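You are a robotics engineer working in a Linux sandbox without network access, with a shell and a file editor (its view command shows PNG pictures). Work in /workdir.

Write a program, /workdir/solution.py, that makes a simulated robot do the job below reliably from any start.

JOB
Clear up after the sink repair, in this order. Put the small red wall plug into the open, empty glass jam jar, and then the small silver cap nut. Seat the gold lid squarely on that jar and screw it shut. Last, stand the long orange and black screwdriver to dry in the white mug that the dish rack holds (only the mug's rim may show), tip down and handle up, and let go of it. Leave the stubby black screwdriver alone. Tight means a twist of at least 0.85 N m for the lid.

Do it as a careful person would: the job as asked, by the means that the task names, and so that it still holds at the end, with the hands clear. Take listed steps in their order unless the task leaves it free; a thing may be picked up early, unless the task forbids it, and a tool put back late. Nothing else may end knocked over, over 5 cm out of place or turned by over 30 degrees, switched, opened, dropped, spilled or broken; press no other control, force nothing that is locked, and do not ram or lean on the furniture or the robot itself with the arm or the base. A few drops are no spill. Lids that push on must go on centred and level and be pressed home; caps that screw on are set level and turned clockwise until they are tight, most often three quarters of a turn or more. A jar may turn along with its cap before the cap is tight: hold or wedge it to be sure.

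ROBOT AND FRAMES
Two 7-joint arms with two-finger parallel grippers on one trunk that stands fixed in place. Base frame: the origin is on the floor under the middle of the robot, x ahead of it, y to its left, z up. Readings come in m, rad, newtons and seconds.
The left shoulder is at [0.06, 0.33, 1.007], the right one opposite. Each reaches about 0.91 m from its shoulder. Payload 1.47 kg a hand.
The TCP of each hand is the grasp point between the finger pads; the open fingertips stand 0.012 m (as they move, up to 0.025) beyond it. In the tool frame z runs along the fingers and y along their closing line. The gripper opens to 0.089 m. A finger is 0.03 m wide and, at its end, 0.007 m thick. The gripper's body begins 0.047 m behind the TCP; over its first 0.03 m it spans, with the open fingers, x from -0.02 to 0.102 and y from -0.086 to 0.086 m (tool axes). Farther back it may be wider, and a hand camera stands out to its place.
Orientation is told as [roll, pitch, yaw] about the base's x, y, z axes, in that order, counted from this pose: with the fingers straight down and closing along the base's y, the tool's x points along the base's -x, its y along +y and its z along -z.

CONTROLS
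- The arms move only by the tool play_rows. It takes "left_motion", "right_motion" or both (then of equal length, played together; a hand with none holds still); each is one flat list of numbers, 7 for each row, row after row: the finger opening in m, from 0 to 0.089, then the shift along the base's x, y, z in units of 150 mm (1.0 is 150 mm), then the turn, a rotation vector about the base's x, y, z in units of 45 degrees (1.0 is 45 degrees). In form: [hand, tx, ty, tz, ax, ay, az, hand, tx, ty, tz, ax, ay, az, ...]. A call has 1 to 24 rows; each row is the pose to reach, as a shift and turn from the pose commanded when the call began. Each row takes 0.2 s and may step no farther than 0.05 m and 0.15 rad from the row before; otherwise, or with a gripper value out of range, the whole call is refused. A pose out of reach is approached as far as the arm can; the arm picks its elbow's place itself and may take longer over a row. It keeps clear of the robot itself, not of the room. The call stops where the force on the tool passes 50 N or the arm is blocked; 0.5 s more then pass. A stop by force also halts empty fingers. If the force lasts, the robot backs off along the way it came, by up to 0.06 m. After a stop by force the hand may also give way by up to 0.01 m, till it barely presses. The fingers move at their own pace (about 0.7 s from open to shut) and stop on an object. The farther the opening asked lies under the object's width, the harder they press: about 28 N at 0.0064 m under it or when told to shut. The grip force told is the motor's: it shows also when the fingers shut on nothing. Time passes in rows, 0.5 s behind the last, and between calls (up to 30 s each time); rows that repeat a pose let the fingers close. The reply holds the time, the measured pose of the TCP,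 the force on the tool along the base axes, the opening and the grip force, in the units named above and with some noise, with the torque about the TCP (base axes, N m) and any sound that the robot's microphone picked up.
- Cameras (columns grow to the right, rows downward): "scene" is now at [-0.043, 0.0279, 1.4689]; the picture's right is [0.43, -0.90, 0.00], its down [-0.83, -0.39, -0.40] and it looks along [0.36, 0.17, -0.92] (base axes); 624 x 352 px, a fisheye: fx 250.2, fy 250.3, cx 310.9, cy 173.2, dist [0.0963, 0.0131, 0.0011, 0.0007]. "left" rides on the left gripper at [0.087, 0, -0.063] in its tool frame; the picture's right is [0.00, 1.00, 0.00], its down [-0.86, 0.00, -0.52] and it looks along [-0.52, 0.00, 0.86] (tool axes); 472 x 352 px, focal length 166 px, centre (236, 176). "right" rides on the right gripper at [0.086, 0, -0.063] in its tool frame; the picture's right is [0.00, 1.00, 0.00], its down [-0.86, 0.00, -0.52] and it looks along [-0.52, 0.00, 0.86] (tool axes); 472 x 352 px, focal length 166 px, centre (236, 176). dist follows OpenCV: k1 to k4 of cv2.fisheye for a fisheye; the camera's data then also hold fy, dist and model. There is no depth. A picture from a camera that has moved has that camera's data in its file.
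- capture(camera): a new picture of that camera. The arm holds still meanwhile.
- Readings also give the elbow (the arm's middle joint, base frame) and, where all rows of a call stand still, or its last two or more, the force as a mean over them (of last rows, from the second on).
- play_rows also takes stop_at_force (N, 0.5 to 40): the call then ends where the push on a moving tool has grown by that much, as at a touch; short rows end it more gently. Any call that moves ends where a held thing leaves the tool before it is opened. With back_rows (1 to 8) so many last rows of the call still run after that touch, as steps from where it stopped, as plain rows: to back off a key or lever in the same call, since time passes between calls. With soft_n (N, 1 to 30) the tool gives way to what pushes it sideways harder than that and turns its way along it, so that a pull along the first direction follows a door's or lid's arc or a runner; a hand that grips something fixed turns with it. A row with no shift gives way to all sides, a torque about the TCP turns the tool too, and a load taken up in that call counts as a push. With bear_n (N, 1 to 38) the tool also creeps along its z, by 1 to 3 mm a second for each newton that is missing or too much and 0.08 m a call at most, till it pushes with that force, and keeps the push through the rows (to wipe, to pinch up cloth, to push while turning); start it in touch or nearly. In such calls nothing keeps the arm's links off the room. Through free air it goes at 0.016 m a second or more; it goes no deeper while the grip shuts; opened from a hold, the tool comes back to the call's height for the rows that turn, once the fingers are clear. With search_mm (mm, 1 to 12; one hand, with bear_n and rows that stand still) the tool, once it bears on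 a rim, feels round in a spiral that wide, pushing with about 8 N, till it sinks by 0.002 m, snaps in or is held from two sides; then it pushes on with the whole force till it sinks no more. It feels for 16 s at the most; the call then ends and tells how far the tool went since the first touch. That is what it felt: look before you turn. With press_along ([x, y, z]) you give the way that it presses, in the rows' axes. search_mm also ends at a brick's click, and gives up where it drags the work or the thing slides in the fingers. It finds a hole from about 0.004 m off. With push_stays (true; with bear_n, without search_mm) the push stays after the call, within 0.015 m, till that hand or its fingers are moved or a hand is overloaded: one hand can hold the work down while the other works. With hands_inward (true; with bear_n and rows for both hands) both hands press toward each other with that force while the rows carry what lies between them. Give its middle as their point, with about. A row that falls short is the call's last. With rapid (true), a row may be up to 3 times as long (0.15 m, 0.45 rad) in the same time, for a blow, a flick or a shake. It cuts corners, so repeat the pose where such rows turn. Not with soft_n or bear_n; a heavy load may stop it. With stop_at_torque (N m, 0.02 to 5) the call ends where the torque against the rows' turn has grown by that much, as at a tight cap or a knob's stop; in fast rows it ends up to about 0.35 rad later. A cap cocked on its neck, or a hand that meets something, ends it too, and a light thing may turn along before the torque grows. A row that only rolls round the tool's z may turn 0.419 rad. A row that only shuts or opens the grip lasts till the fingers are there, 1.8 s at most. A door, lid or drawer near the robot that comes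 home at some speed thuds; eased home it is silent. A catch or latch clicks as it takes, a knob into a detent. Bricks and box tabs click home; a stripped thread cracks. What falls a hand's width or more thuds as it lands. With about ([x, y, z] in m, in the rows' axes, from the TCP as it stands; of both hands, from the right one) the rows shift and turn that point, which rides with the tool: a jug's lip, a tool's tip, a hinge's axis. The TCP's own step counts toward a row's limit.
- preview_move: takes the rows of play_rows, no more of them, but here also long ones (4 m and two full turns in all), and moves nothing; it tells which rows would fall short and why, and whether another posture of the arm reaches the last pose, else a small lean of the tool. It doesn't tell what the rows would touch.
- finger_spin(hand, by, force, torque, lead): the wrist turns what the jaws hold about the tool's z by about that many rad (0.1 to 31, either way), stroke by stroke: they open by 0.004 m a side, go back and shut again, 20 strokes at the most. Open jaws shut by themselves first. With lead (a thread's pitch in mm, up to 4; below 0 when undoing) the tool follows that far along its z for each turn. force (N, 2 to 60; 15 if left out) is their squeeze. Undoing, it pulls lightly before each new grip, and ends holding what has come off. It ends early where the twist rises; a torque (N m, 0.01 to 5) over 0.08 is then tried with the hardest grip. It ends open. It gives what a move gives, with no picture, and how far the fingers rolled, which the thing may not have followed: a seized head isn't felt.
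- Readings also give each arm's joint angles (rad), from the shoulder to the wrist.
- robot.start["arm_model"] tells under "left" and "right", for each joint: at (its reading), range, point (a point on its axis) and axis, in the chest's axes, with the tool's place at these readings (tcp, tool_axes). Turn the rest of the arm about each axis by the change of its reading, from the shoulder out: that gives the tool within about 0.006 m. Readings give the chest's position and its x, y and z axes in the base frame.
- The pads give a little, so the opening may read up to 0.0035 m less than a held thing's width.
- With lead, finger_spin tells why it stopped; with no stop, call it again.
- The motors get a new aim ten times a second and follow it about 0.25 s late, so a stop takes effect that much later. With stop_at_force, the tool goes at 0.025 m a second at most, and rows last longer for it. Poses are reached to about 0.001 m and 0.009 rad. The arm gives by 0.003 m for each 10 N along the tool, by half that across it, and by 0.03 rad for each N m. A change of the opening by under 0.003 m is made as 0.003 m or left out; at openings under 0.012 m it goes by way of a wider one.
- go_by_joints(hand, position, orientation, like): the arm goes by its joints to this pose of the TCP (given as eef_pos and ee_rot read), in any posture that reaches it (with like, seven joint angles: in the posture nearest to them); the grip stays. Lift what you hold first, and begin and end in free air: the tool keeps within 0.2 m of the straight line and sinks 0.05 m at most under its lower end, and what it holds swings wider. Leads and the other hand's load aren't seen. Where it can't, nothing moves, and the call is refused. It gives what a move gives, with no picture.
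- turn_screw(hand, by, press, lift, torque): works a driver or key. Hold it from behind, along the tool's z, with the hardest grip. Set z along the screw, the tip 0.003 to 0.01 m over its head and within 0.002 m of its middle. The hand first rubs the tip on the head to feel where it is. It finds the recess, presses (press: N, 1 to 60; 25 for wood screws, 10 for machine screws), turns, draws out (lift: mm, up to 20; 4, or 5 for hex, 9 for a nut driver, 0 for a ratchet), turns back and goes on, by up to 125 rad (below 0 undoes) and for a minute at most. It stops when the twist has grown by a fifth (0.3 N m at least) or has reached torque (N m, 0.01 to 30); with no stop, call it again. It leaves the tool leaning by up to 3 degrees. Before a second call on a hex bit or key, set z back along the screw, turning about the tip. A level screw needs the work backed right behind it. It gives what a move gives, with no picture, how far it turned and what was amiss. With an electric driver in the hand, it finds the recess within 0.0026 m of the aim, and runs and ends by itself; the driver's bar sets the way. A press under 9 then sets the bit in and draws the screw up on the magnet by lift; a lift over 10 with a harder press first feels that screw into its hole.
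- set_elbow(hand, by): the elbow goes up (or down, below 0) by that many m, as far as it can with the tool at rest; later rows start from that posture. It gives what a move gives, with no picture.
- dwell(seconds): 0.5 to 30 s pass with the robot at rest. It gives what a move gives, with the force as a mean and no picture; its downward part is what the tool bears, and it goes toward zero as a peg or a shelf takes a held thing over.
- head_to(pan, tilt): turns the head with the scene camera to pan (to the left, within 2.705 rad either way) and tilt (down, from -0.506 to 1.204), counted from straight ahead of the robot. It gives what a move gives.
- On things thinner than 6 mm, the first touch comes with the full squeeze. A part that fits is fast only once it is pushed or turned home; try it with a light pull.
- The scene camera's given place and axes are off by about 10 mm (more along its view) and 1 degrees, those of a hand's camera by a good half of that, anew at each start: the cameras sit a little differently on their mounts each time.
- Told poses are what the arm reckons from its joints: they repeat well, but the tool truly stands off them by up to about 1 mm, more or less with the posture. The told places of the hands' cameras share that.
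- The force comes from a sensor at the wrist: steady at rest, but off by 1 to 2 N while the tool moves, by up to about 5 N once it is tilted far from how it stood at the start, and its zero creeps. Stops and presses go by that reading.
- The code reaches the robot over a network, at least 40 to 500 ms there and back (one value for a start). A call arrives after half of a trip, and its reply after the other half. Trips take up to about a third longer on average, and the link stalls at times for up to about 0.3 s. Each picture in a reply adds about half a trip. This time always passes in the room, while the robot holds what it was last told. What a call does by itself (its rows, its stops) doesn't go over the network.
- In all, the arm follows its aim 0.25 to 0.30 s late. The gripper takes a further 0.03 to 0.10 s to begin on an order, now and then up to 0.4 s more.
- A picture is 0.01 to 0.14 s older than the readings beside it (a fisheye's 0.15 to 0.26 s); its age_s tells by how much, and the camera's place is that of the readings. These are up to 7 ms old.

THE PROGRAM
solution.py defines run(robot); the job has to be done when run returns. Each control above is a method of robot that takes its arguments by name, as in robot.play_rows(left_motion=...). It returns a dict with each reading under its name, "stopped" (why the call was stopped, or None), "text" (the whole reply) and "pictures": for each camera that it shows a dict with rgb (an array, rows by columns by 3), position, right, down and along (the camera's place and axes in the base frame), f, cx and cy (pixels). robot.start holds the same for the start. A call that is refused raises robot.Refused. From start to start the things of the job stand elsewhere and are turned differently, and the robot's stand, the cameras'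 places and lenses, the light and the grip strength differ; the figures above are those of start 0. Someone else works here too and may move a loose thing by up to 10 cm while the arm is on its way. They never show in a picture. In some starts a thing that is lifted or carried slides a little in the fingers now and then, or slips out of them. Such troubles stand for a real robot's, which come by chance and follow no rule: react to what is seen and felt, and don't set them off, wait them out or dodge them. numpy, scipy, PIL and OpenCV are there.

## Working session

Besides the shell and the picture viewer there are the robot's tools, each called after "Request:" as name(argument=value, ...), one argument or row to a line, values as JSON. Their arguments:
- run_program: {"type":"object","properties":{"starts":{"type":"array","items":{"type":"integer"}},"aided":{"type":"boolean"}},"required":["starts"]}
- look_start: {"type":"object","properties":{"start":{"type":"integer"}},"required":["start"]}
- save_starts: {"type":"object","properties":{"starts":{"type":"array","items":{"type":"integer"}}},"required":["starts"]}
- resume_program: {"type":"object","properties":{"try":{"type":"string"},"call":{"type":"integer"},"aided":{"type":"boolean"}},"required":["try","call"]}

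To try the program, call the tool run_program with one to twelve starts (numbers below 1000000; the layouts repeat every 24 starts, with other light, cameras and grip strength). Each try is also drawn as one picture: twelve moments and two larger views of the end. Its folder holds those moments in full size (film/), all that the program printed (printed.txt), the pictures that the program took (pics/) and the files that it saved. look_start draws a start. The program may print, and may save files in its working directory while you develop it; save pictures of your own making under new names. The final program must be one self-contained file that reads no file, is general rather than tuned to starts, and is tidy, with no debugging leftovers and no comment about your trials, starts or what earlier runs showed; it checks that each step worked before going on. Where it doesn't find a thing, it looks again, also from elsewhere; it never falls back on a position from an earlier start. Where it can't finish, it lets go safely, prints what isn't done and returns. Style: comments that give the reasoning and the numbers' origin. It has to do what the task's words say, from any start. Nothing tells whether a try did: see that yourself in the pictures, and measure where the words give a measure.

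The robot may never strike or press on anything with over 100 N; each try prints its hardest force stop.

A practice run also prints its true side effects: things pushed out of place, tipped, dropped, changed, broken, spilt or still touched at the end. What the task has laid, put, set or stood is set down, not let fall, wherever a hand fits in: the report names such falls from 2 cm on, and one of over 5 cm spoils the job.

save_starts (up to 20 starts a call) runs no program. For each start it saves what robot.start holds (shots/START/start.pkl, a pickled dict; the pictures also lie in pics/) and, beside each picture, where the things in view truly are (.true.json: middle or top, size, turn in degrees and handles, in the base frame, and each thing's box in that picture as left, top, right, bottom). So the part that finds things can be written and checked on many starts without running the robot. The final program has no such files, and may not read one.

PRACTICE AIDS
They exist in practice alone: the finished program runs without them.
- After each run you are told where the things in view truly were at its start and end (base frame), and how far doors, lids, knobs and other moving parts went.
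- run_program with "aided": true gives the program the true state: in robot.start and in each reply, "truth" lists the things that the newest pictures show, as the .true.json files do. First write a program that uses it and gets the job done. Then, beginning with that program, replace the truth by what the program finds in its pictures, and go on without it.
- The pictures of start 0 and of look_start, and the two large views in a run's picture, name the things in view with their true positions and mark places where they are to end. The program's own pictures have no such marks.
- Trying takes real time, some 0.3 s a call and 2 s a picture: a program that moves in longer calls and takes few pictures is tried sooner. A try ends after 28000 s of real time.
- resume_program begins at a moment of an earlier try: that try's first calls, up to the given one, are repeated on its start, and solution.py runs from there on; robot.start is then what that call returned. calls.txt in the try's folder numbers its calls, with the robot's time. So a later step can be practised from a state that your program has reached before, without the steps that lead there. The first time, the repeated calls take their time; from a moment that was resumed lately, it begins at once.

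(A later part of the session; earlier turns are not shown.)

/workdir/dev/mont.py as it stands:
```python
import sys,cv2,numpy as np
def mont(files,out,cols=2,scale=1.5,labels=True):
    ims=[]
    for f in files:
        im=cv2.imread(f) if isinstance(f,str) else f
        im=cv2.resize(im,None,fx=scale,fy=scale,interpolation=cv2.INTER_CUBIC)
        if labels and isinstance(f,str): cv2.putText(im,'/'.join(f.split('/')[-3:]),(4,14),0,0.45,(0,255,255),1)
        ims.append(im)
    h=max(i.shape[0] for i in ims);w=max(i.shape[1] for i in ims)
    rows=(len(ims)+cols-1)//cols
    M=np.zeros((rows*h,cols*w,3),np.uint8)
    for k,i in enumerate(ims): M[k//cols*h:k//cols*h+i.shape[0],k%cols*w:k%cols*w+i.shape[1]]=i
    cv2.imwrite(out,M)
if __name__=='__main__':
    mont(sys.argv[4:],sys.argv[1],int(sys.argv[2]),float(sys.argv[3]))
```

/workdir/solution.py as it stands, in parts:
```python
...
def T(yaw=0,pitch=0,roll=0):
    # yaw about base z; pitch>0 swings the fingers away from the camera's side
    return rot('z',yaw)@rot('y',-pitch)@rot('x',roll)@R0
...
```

View /tmp/a.png

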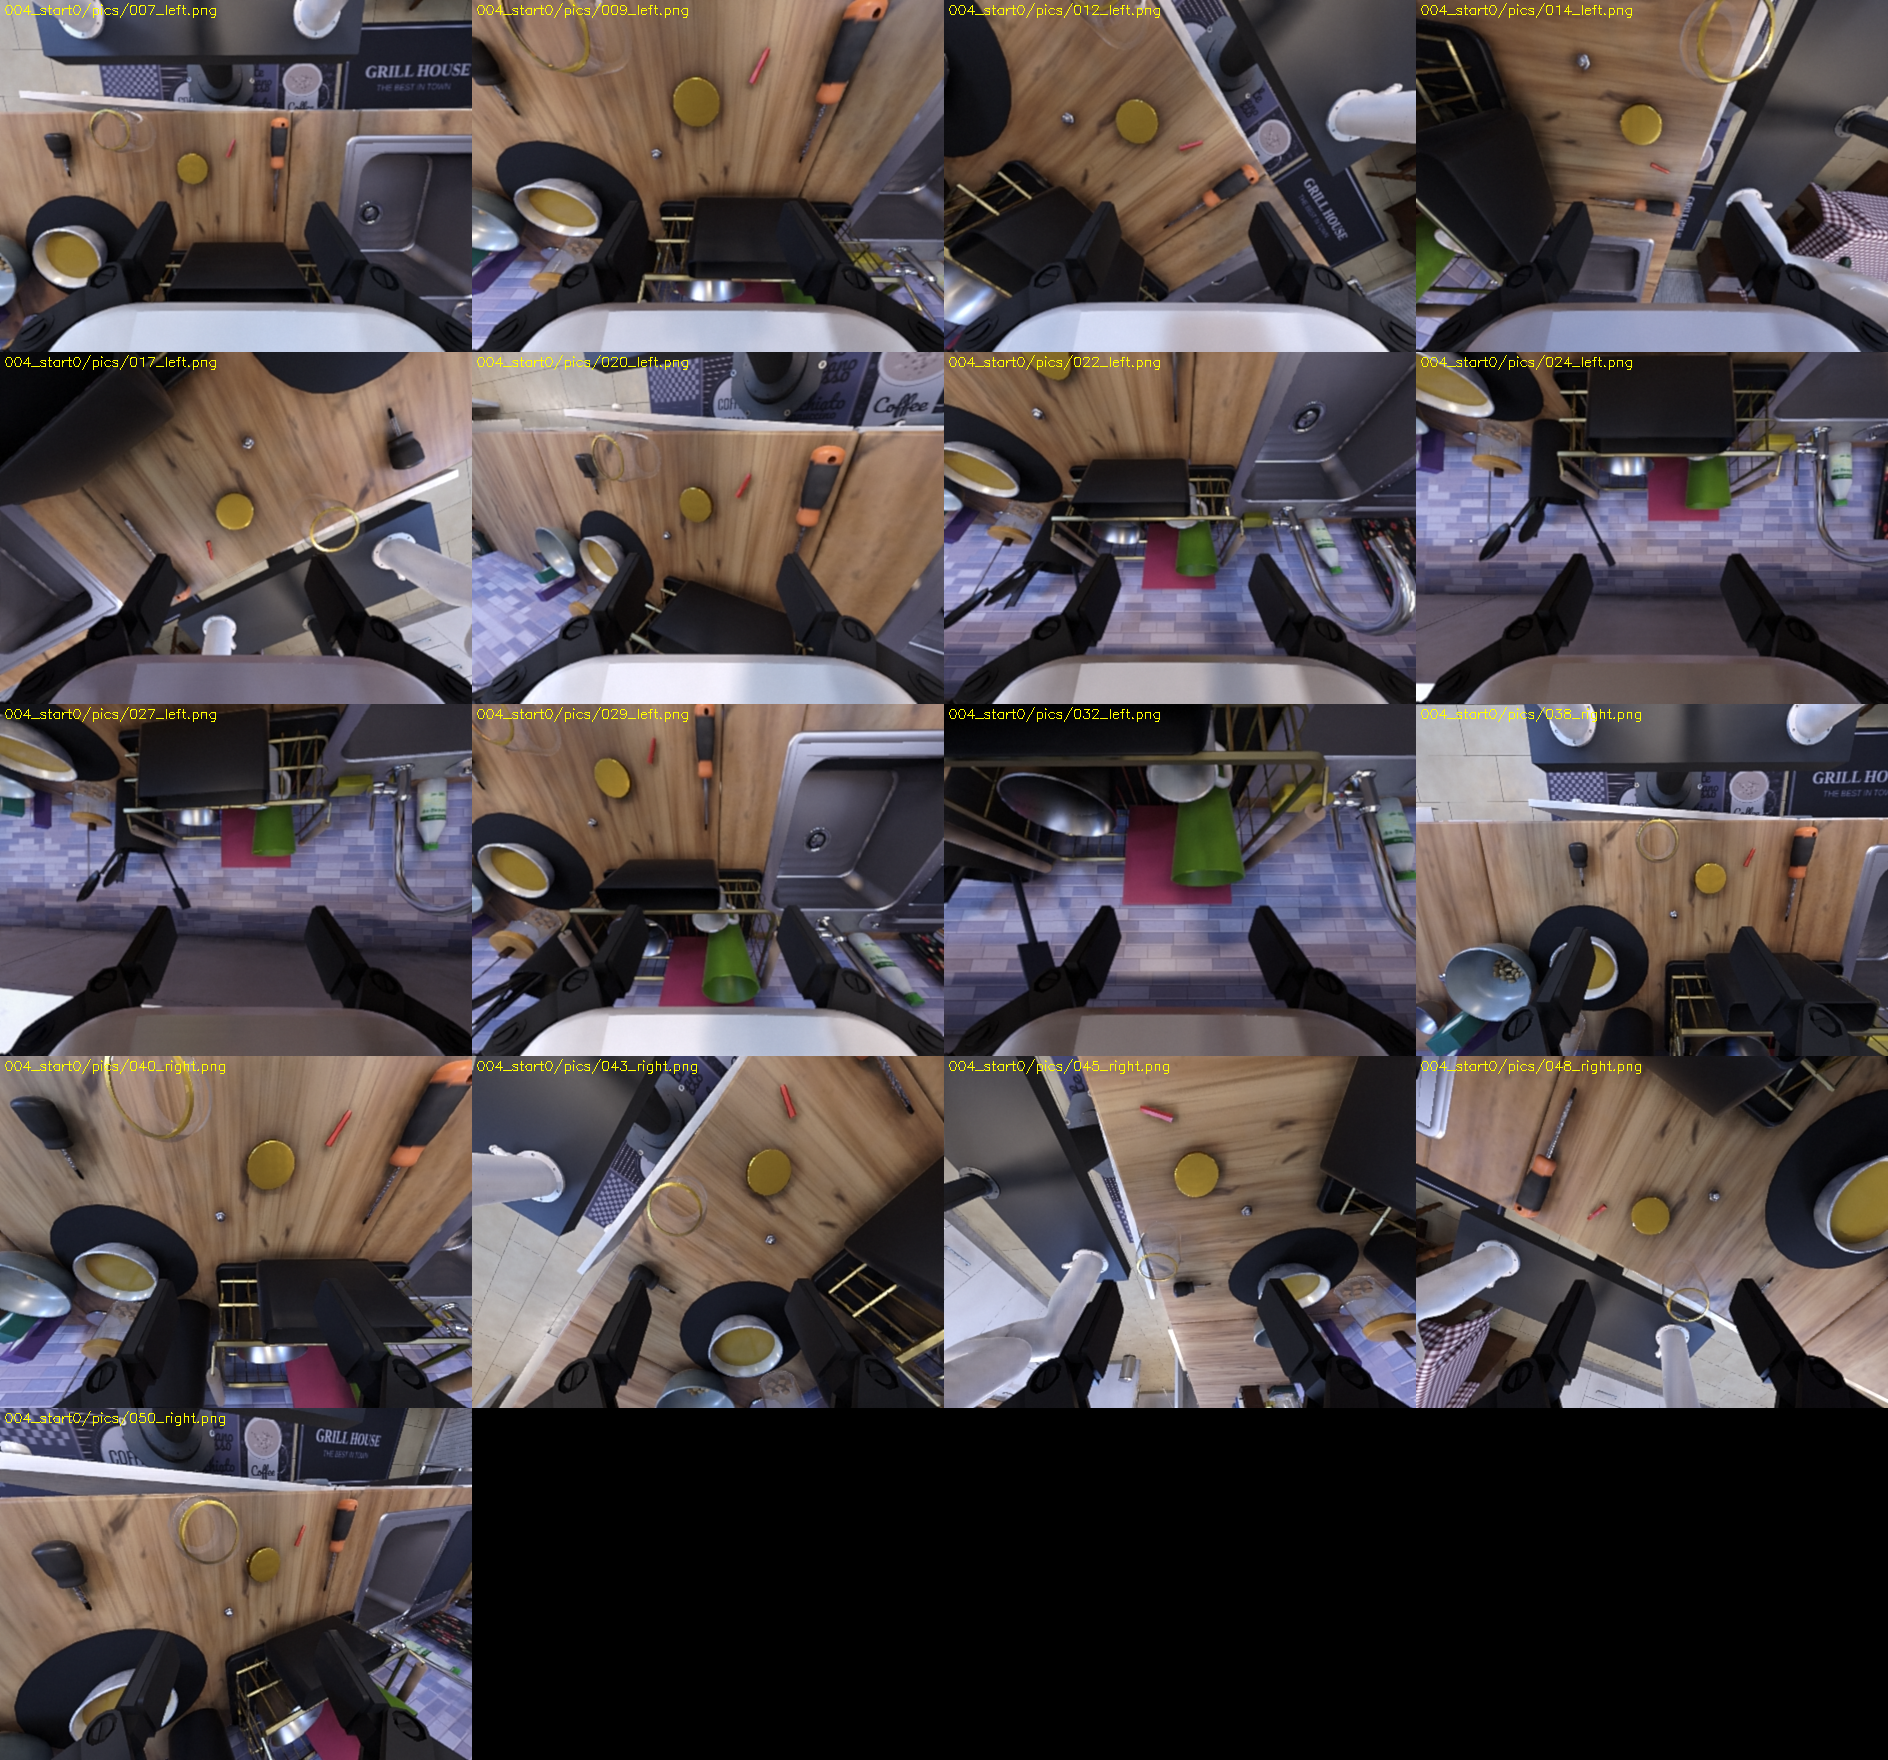

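View /tmp/b.png

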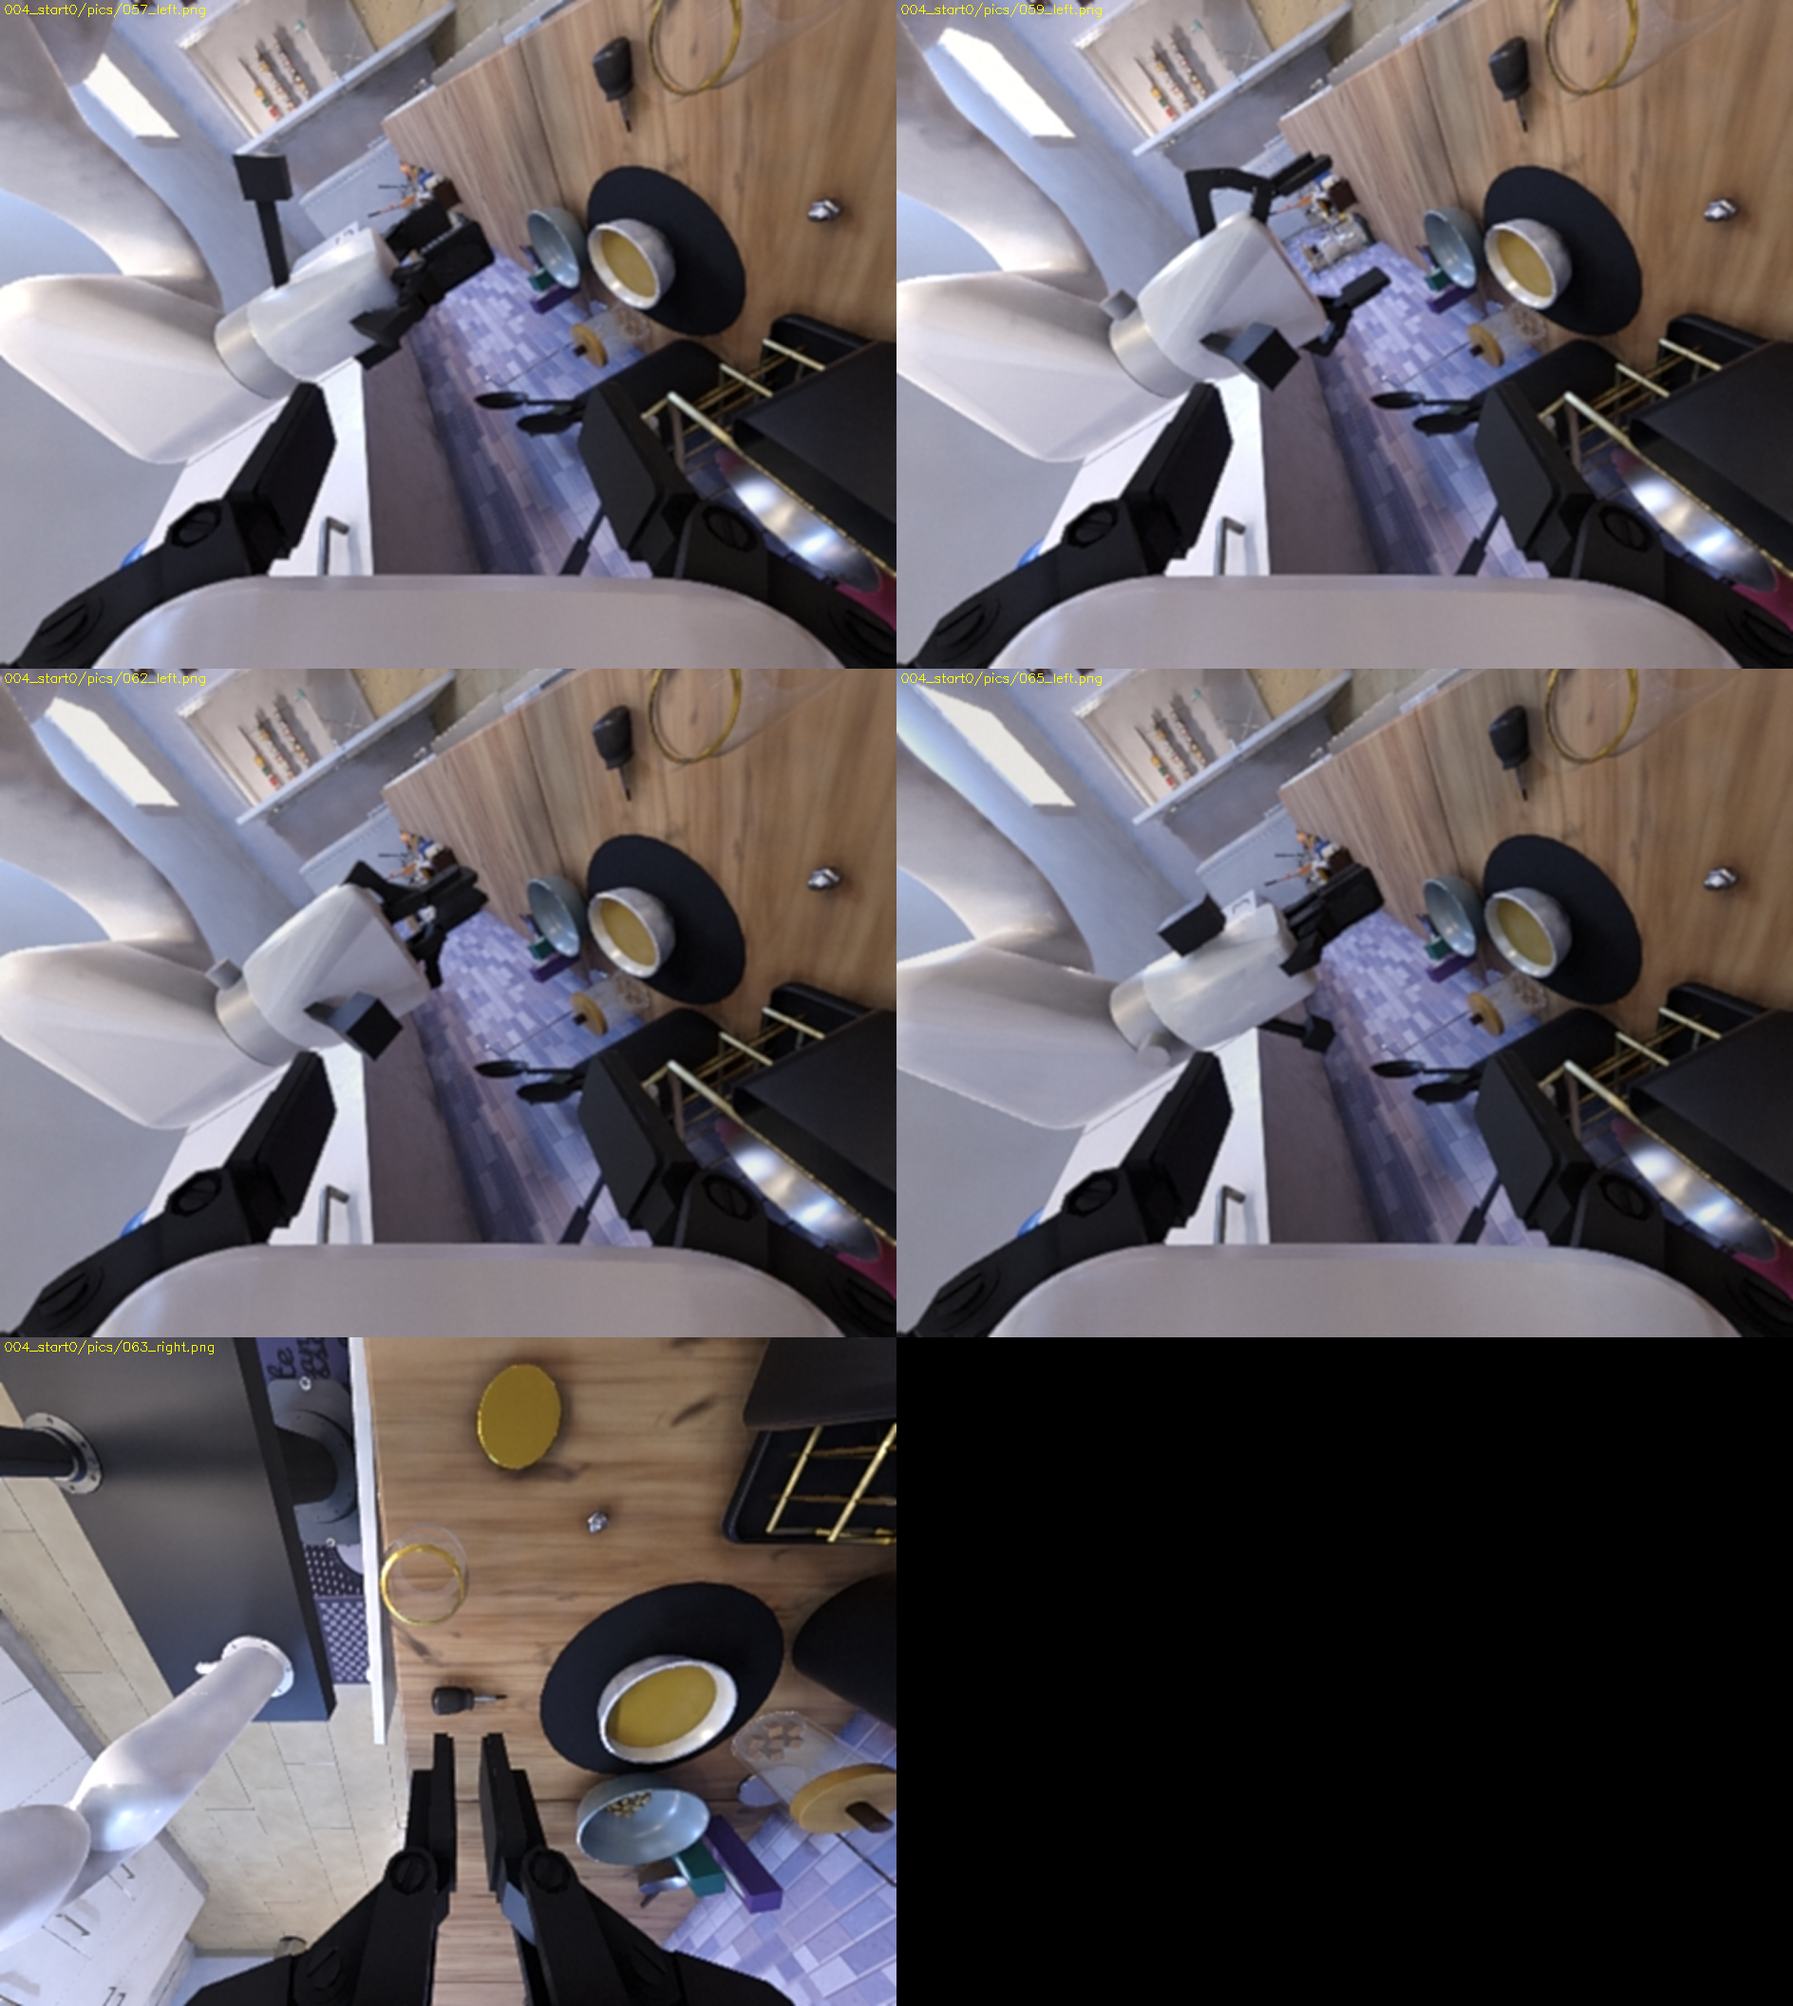

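```bash
cd /workdir; cat > dev/cal0.py <<'E'
import numpy as np, cv2, pickle, sys, time
from scipy.spatial.transform import Rotation as Rot
from scipy.optimize import least_squares
np.set_printoptions(precision=4,suppress=True)
class View:
    def __init__(s,pic,fix=None):
        s.pic=pic; s.rgb=pic['rgb']; s.set(fix if fix is not None else np.zeros(10))
    def set(s,x):
        p=s.pic; A=np.c_[p['right'],p['down'],p['along']]
        u,_,vt=np.linalg.svd(A); A=u@vt
        s.pos=p['position']+A@x[:3]; s.A=A@Rot.from_rotvec(x[3:6]).as_matrix()
        s.f=p['f']*(1+x[6]); s.k=x[7]; s.c=np.array([p['cx'],p['cy']])+x[8:10]*100-0.5
        return s
    def project(s,P):
        q=(np.asarray(P)-s.pos)@s.A; n=q[...,:2]/np.maximum(q[...,2:],1e-3)
        r2=(n**2).sum(-1,keepdims=True)
        return s.c+s.f*n*(1+s.k*np.minimum(r2,4))
    def rays(s,uv):
        d=(np.asarray(uv,float)-s.c)/s.f; n=d
        for _ in range(5): n=d/(1+s.k*(n**2).sum(-1,keepdims=True))
        return np.concatenate([n,np.ones(n.shape[:-1]+(1,))],-1)@s.A.T
    def onplane(s,uv,z):
        r=s.rays(uv); return s.pos+r*((z-s.pos[2])/r[...,2:])
def grid(x0,x1,y0,y1,z,res):
    X,Y=np.meshgrid(np.arange(x0,x1,res),np.arange(y0,y1,res),indexing='ij')
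    return np.stack([X,Y,np.full_like(X,z)],-1)
def sample(v,G,img=None):
    uv=v.project(G).astype(np.float32)
    return cv2.remap(v.rgb if img is None else img,uv[...,0],uv[...,1],cv2.INTER_LINEAR),uv
def calibrate(pics,z=0.93,free=[0,1,2,3,4,5,6,7,8,9],verbose=True):
    x=np.zeros(10); V=[View(p) for p in pics]
    for it,search in enumerate((14,4,3)):
        res=0.00125
        G=grid(0.3,0.75,-0.4,0.4,z,res); T=[];M=[]
        for v in V:
            v.set(x)
            f=v.rgb.astype(np.float32)+4
            r,g,b=f[...,0],f[...,1],f[...,2]
            wood=((r>1.1*g)&(r<1.8*g)&(b<1.0*g)&(b>0.45*g)&(g>40)).astype(np.uint8)
            wood=cv2.morphologyEx(wood,cv2.MORPH_CLOSE,np.ones((3,3)))
            t,uv=sample(v,G,np.log(f.sum(-1)))
            m=sample(v,G,wood.astype(np.float32))[0]>0.99
            T.append(cv2.GaussianBlur(t,(0,0),1.0)-cv2.GaussianBlur(t,(0,0),5))
            M.append(cv2.erode(m.astype(np.uint8),np.ones((27,27)),borderValue=0))
        pairs=[]
        for i in range(len(V)):
            for j in range(i+1,len(V)):
                m=M[i]&M[j]; e=10+search+1; m[:e]=0;m[-e:]=0;m[:,:e]=0;m[:,-e:]=0
                c=cv2.goodFeaturesToTrack(T[i],60,0.01,10,mask=m,blockSize=15)
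                if c is None: continue
                A=[];B=[]
                for u,w in c[:,0].astype(int):
                    s=cv2.matchTemplate(T[j][w-10-search:w+11+search,u-10-search:u+11+search],T[i][w-10:w+11,u-10:u+11],cv2.TM_CCOEFF_NORMED)
                    _,mx,_,(a,b)=cv2.minMaxLoc(s)
                    if mx<0.75 or min(a,b)==0 or max(a,b)==2*search: continue
                    n=s[b-1:b+2,a-1:a+2]
                    g=np.array([n[2,1]-n[0,1],n[1,2]-n[1,0]])/2
                    H=-np.array([[n[2,1]+n[0,1]-2*mx,(n[2,2]+n[0,0]-n[0,2]-n[2,0])/4],[0,n[1,2]+n[1,0]-2*mx]]);H[1,0]=H[0,1]
                    if np.linalg.eigvalsh(H)[0]<0.01: continue
                    d=np.array([b,a])-search+np.linalg.solve(H,g)
                    A.append(G[w,u]);B.append(G[w,u]+np.r_[d*res,0])
                if A: pairs.append((i,j,V[i].project(np.array(A)),V[j].project(np.array(B))))
        def resid(p):
            xx=np.zeros(10);xx[free]=p[:-1]
            for v in V: v.set(xx)
            return np.concatenate([(V[i].onplane(a,p[-1])-V[j].onplane(b,p[-1]))[:,:2].ravel() for i,j,a,b in pairs])*1000
        r=least_squares(resid,np.r_[x[free],z],loss='soft_l1' if it==0 else 'cauchy',f_scale=0.7,x_scale=0.01)
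        x[free]=r.x[:-1]; z=r.x[-1]
        if verbose and it==2:
            J=r.jac; sd=np.sqrt(np.diag(np.linalg.inv(J.T@J)))*0.5
            print(len(r.fun)//2,'med',np.median(abs(r.fun)).round(3),x,round(z,4),'\n   sd',sd)
    return x,z
if __name__=='__main__':
    L=pickle.load(open(sys.argv[1],'rb'))
    out={}
    for h in('left','right'):
        pics=[r['pictures'][c] for t,c,r in L if t=='cal' and c==h]
        for free in([0,1,2,3,4,5,6,7,8,9],[0,1,2,3,4,5,6,7],[0,1,2,3,4,5,6],[0,1,2,3,4,5]):
            t=time.time(); x,z=calibrate(pics,free=free)
        out[h]=x
    pickle.dump(out,open('/tmp/fix.pkl','wb'))
E
python3 dev/cal0.py runs/004_start0/log.pkl
```

```text
410 med 0.345 [-0.0029  0.0071 -0.0021  0.0019 -0.0089  0.0023 -0.0043 -0.0003 -0.001
 -0.0099] 0.9313 
   sd [0.0002 0.0002 0.0005 0.0009 0.0003 0.0005 0.0014 0.0008 0.0008 0.0017
 0.0002]
414 med 0.377 [-0.0025  0.0075 -0.0027 -0.002  -0.0082  0.0003 -0.0041 -0.0011  0.
  0.    ] 0.9304 
   sd [0.0001 0.0002 0.0005 0.0004 0.0003 0.0005 0.0015 0.0008 0.0002]
407 med 0.386 [-0.0024  0.0075 -0.0033 -0.002  -0.0086  0.0006 -0.0026  0.      0.
  0.    ] 0.9304 
   sd [0.0001 0.0002 0.0003 0.0004 0.0003 0.0005 0.0012 0.0002]
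412 med 0.39 [-0.0024  0.0073 -0.0038 -0.0024 -0.0087  0.0003  0.      0.      0.
  0.    ] 0.9303 
   sd [0.0001 0.0001 0.0002 0.0003 0.0003 0.0005 0.0002]
315 med 0.301 [-0.0067 -0.0046  0.0036  0.0046  0.0014  0.011  -0.0032 -0.0025 -0.0004
 -0.003 ] 0.9288 
   sd [0.0002 0.0002 0.0005 0.0009 0.0004 0.0005 0.0015 0.0007 0.0011 0.0018
 0.0002]
326 med 0.293 [-0.0067 -0.0045  0.0032  0.0033  0.0014  0.0111 -0.0024 -0.0023  0.
  0.    ] 0.9287 
   sd [0.0001 0.0002 0.0004 0.0005 0.0004 0.0004 0.0014 0.0006 0.0002]
315 med 0.292 [-0.0069 -0.0044  0.0022  0.0032  0.0024  0.0105  0.0006  0.      0.
  0.    ] 0.9289 
   sd [0.0001 0.0002 0.0003 0.0005 0.0003 0.0003 0.0011 0.0002]
310 med 0.304 [-0.0069 -0.0044  0.0023  0.0034  0.0022  0.0105  0.      0.      0.
  0.    ] 0.9289 
   sd [0.0001 0.0002 0.0002 0.0004 0.0002 0.0003 0.0002]
```

```bash
cd /workdir; cat > /tmp/t.py <<'E'
import pickle,sys,numpy as np,cv2
sys.path.insert(0,'dev')
from cal0 import *
from mont import mont
T={}
for f in('runs/003_start0/log.pkl','runs/004_start0/log.pkl'):
    L=pickle.load(open(f,'rb'))
    for t,c,r in L:
        tr=r['truth']
        for th in (tr['things'] if isinstance(tr,dict) else tr): T[th['name']]=th
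print(type(tr))
for n,t in T.items(): print({k:v for k,v in t.items() if k!='box'})
fix=pickle.load(open('/tmp/fix.pkl','rb'))
env=[r['pictures'][c] for t,c,r in L if t=='env']
L3=pickle.load(open('runs/003_start0/log.pkl','rb'))
env+=[L3[2][2]['pictures']['left'],L3[3][2]['pictures']['left']]
pickle.dump(env,open('/tmp/env.pkl','wb'))
ims=[]
for k in(0,1,4,6):
    im=cv2.resize(env[k]['rgb'][...,::-1],None,fx=4,fy=4,interpolation=cv2.INTER_CUBIC)
    im=(255*(im/255.)**0.6).astype(np.uint8)
    for u in range(0,472,10):
        cv2.line(im,(u*4+2,0),(u*4+2,1408),(0,255,255) if u%50==0 else (90,90,90),1) if u%50==0 else None
    for u in range(0,352,50): cv2.line(im,(0,u*4+2),(1888,u*4+2),(0,255,255),1)
    ims.append(im[0:1000,400:1400])
mont(ims,'/tmp/a.png',2,1)
E
python3 /tmp/t.py
```

```text
<class 'list'>
{'name': 'wall plug', 'centre': [0.426, 0.092, 0.935], 'size': [0.009, 0.04, 0.01], 'yaw': -113.0, 'tilt': 1, 'foot_top_z': [0.929, 0.94]}
{'name': 'empty jam jar', 'centre': [0.394, -0.103, 0.979], 'size': [0.076, 0.076, 0.098], 'yaw': -117.0, 'tilt': 0, 'foot_top_z': [0.93, 1.028]}
{'name': 'cap nut', 'centre': [0.554, -0.064, 0.938], 'size': [0.017, 0.02, 0.016], 'yaw': -40.0, 'tilt': 0, 'foot_top_z': [0.93, 0.946]}
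{'name': 'cross screwdriver', 'centre': [0.47, 0.19, 0.945], 'size': [0.204, 0.034, 0.031], 'yaw': 0.0, 'tilt': 0, 'foot_top_z': [0.93, 0.961], 'handles': [[0.414, 0.19, 0.945]]}
{'name': 'stubby screwdriver', 'centre': [0.44, -0.26, 0.946], 'size': [0.095, 0.036, 0.033], 'yaw': 0.0, 'tilt': 0, 'foot_top_z': [0.93, 0.963], 'handles': [[0.414, -0.26, 0.946]]}
{'name': 'lid', 'centre': [0.47, 0.01, 0.937], 'size': [0.065, 0.064, 0.015], 'yaw': 0.0, 'tilt': 0, 'foot_top_z': [0.93, 0.945]}
{'name': 'mug', 'centre': [0.737, 0.214, 1.005], 'size': [0.106, 0.089, 0.093], 'yaw': 100.0, 'tilt': 0, 'foot_top_z': [0.958, 1.051], 'handles': [[0.765, 0.263, 1.011]]}
{'name': 'dish rack', 'centre': [0.782, 0.127, 1.025], 'size': [0.316, 0.42, 0.19], 'yaw': 0.0, 'tilt': 0, 'foot_top_z': [0.93, 1.12]}
{'name': 'green beaker', 'centre': [0.835, 0.24, 1.053], 'size': [0.116, 0.113, 0.19], 'yaw': 0.0, 'tilt': 0, 'foot_top_z': [0.958, 1.148]}
{'name': 'pink chopping board', 'centre': [0.909, 0.19, 1.071], 'size': [0.008, 0.22, 0.225], 'yaw': 0.0, 'tilt': 0, 'foot_top_z': [0.958, 1.183]}
{'name': 'steel bowl', 'centre': [0.79, 0.03, 1.008], 'size': [0.14, 0.136, 0.1], 'yaw': 0.0, 'tilt': 0, 'foot_top_z': [0.958, 1.058]}
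{'name': 'sink tap spout', 'centre': [0.787, 0.563, 1.202], 'handles': [[0.675, 0.563, 1.166]], 'moves': 'turns', 'axis': [0.0, 0.0, 1.0], 'pivot': [0.865, 0.563, 1.022], 'now': 0.0, 'shut_open': [0.0, 60.0]}
{'name': 'nylon spatula', 'centre': [0.874, -0.23, 1.084], 'size': [0.052, 0.016, 0.3], 'yaw': -57.0, 'tilt': 6, 'foot_top_z': [0.932, 1.235]}
{'name': 'glass wall cupboard flap', 'centre': [0.638, 0.025, 1.638], 'handles': [[0.598, 0.055, 1.459]], 'moves': 'turns', 'axis': [0.0, 1.0, 0.0], 'pivot': [0.63, 0.46, 1.85], 'now': 0.0, 'shut_open': [0.0, 85.0]}
{'name': 'nylon skimmer', 'centre': [0.835, -0.166, 1.091], 'size': [0.064, 0.016, 0.355], 'yaw': -74.0, 'tilt': 30, 'foot_top_z': [0.93, 1.251]}
{'name': 'dip bowl', 'centre': [0.655, -0.255, 0.96], 'size': [0.14, 0.136, 0.053], 'yaw': 0.0, 'tilt': 0, 'foot_top_z': [0.933, 0.986]}
{'name': 'round table mat', 'centre': [0.675, -0.265, 0.931], 'size': [0.29, 0.29, 0.003], 'yaw': 0.0, 'tilt': 0, 'foot_top_z': [0.93, 0.933]}
{'name': 'frying pan', 'centre': [0.56, -0.05, 0.703], 'size': [0.456, 0.28, 0.086], 'yaw': 60.0, 'tilt': 0, 'foot_top_z': [0.66, 0.746], 'handles': [[0.64, 0.088, 0.724]]}
{'name': 'nylon ladle', 'centre': [0.837, -0.215, 1.114], 'size': [0.076, 0.02, 0.41], 'yaw': -55.0, 'tilt': 30, 'foot_top_z': [0.921, 1.306]}
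{'name': 'nylon spoon', 'centre': [0.849, -0.221, 1.072], 'size': [0.052, 0.016, 0.28], 'yaw': -54.0, 'tilt': 14, 'foot_top_z': [0.929, 1.214]}
{'name': 'black utensil crock', 'centre': [0.872, -0.175, 1.03], 'size': [0.144, 0.14, 0.2], 'yaw': 0.0, 'tilt': 0, 'foot_top_z': [0.93, 1.13]}
{'name': 'sink tap lever', 'centre': [0.865, 0.503, 1.002], 'handles': [[0.865, 0.498, 1.068]], 'moves': 'turns', 'axis': [0.0, -1.0, 0.0], 'pivot': [0.865, 0.517, 0.982], 'now': 0.0, 'shut_open': [0.0, 40.0]}
{'name': 'yellow sponge', 'centre': [0.9, 0.46, 0.948], 'corners': [[0.928, 0.503, 0.95], [0.872, 0.503, 0.95], [0.872, 0.417, 0.95], [0.928, 0.417, 0.95]], 'top_z': 0.963}
```

View /tmp/a.png

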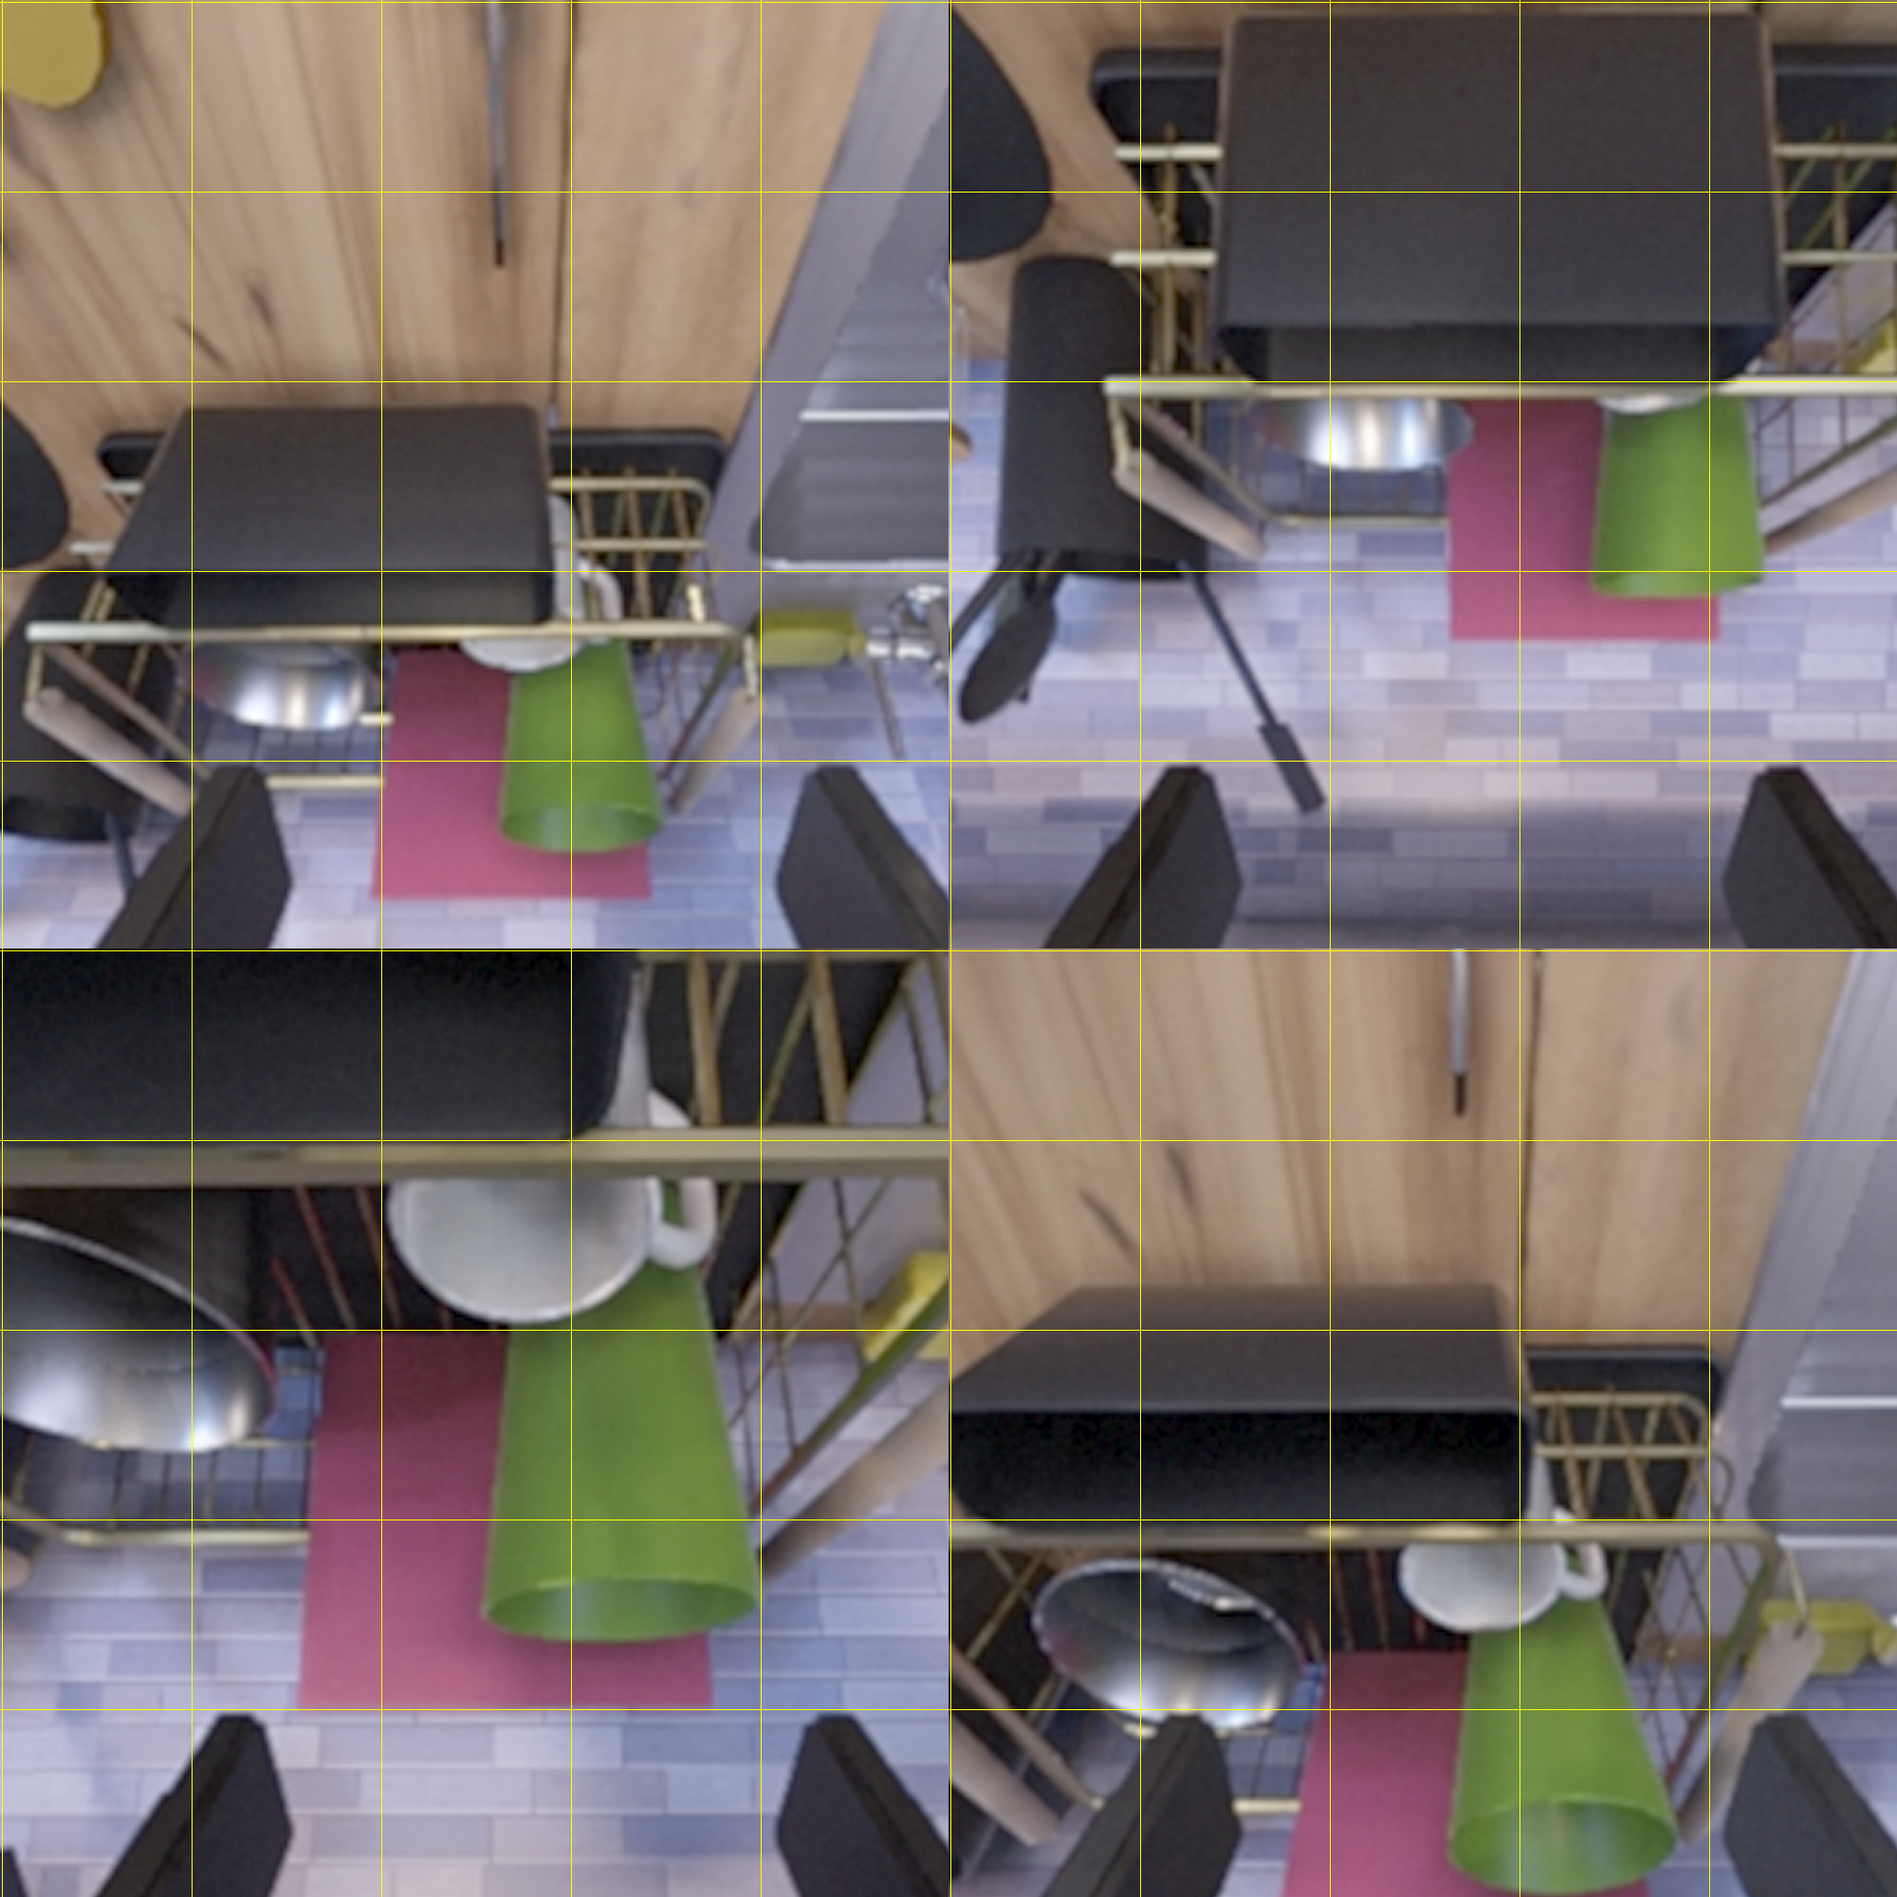

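```bash
cd /workdir; cat > /tmp/t.py <<'E'
import pickle,sys,numpy as np,cv2
sys.path.insert(0,'dev')
from cal0 import *
from mont import mont
fix=pickle.load(open('/tmp/fix.pkl','rb'));env=pickle.load(open('/tmp/env.pkl','rb'))
V=[View(p,fix['left']) for p in env]
def tri2(obs):
    A=[];b=[]
    for k,uv in obs:
        r=V[k].rays(uv)[[0,2]];n=np.array([r[1],-r[0]]);n/=np.linalg.norm(n);A.append(n);b.append(n@V[k].pos[[0,2]])
    s=np.linalg.lstsq(np.array(A),np.array(b),rcond=None)[0];return s,np.array(A)@s-b
print('rail',tri2([(0,(250,166)),(1,(250,101.5)),(4,(230,54)),(6,(230,153))]))
print('caddy',tri2([(0,(200,149.5)),(1,(230,85)),(6,(200,121))]))
print('mug far',tri2([(0,(237,176)),(4,(237,97.5)),(6,(241,178.5))]))
print(V[4].onplane([[202,68],[274,68],[237,97.5]],1.051))
print(V[6].onplane([[218.5,163],[262,163],[241,178.5]],1.051))
print('cupboard lower edge', V[1].rays([100,322]),V[1].pos)
print('caddy ends',V[0].onplane([[126,149.5],[246,149.5]],1.07))
print('counter edge')
E
python3 /tmp/t.py
```

```text
rail (array([0.682 , 1.0825]), array([ 0.0007, -0.0005,  0.0003, -0.0005]))
caddy (array([0.6273, 1.0841]), array([-0.0003,  0.0002,  0.0001]))
mug far (array([0.7646, 1.0596]), array([ 0.0001, -0.0003,  0.0002]))
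[[0.7264 0.159  1.051 ]
 [0.727  0.2391 1.051 ]
 [0.7752 0.1981 1.051 ]]
[[0.7311 0.1581 1.051 ]
 [0.7311 0.2396 1.051 ]
 [0.7744 0.2011 1.051 ]]
cupboard lower edge [ 1.0164 -0.8186  0.8573] [0.3964 0.0969 1.2177]
caddy ends [[ 0.6435 -0.0133  1.07  ]
 [ 0.645   0.2158  1.07  ]]
counter edge
```

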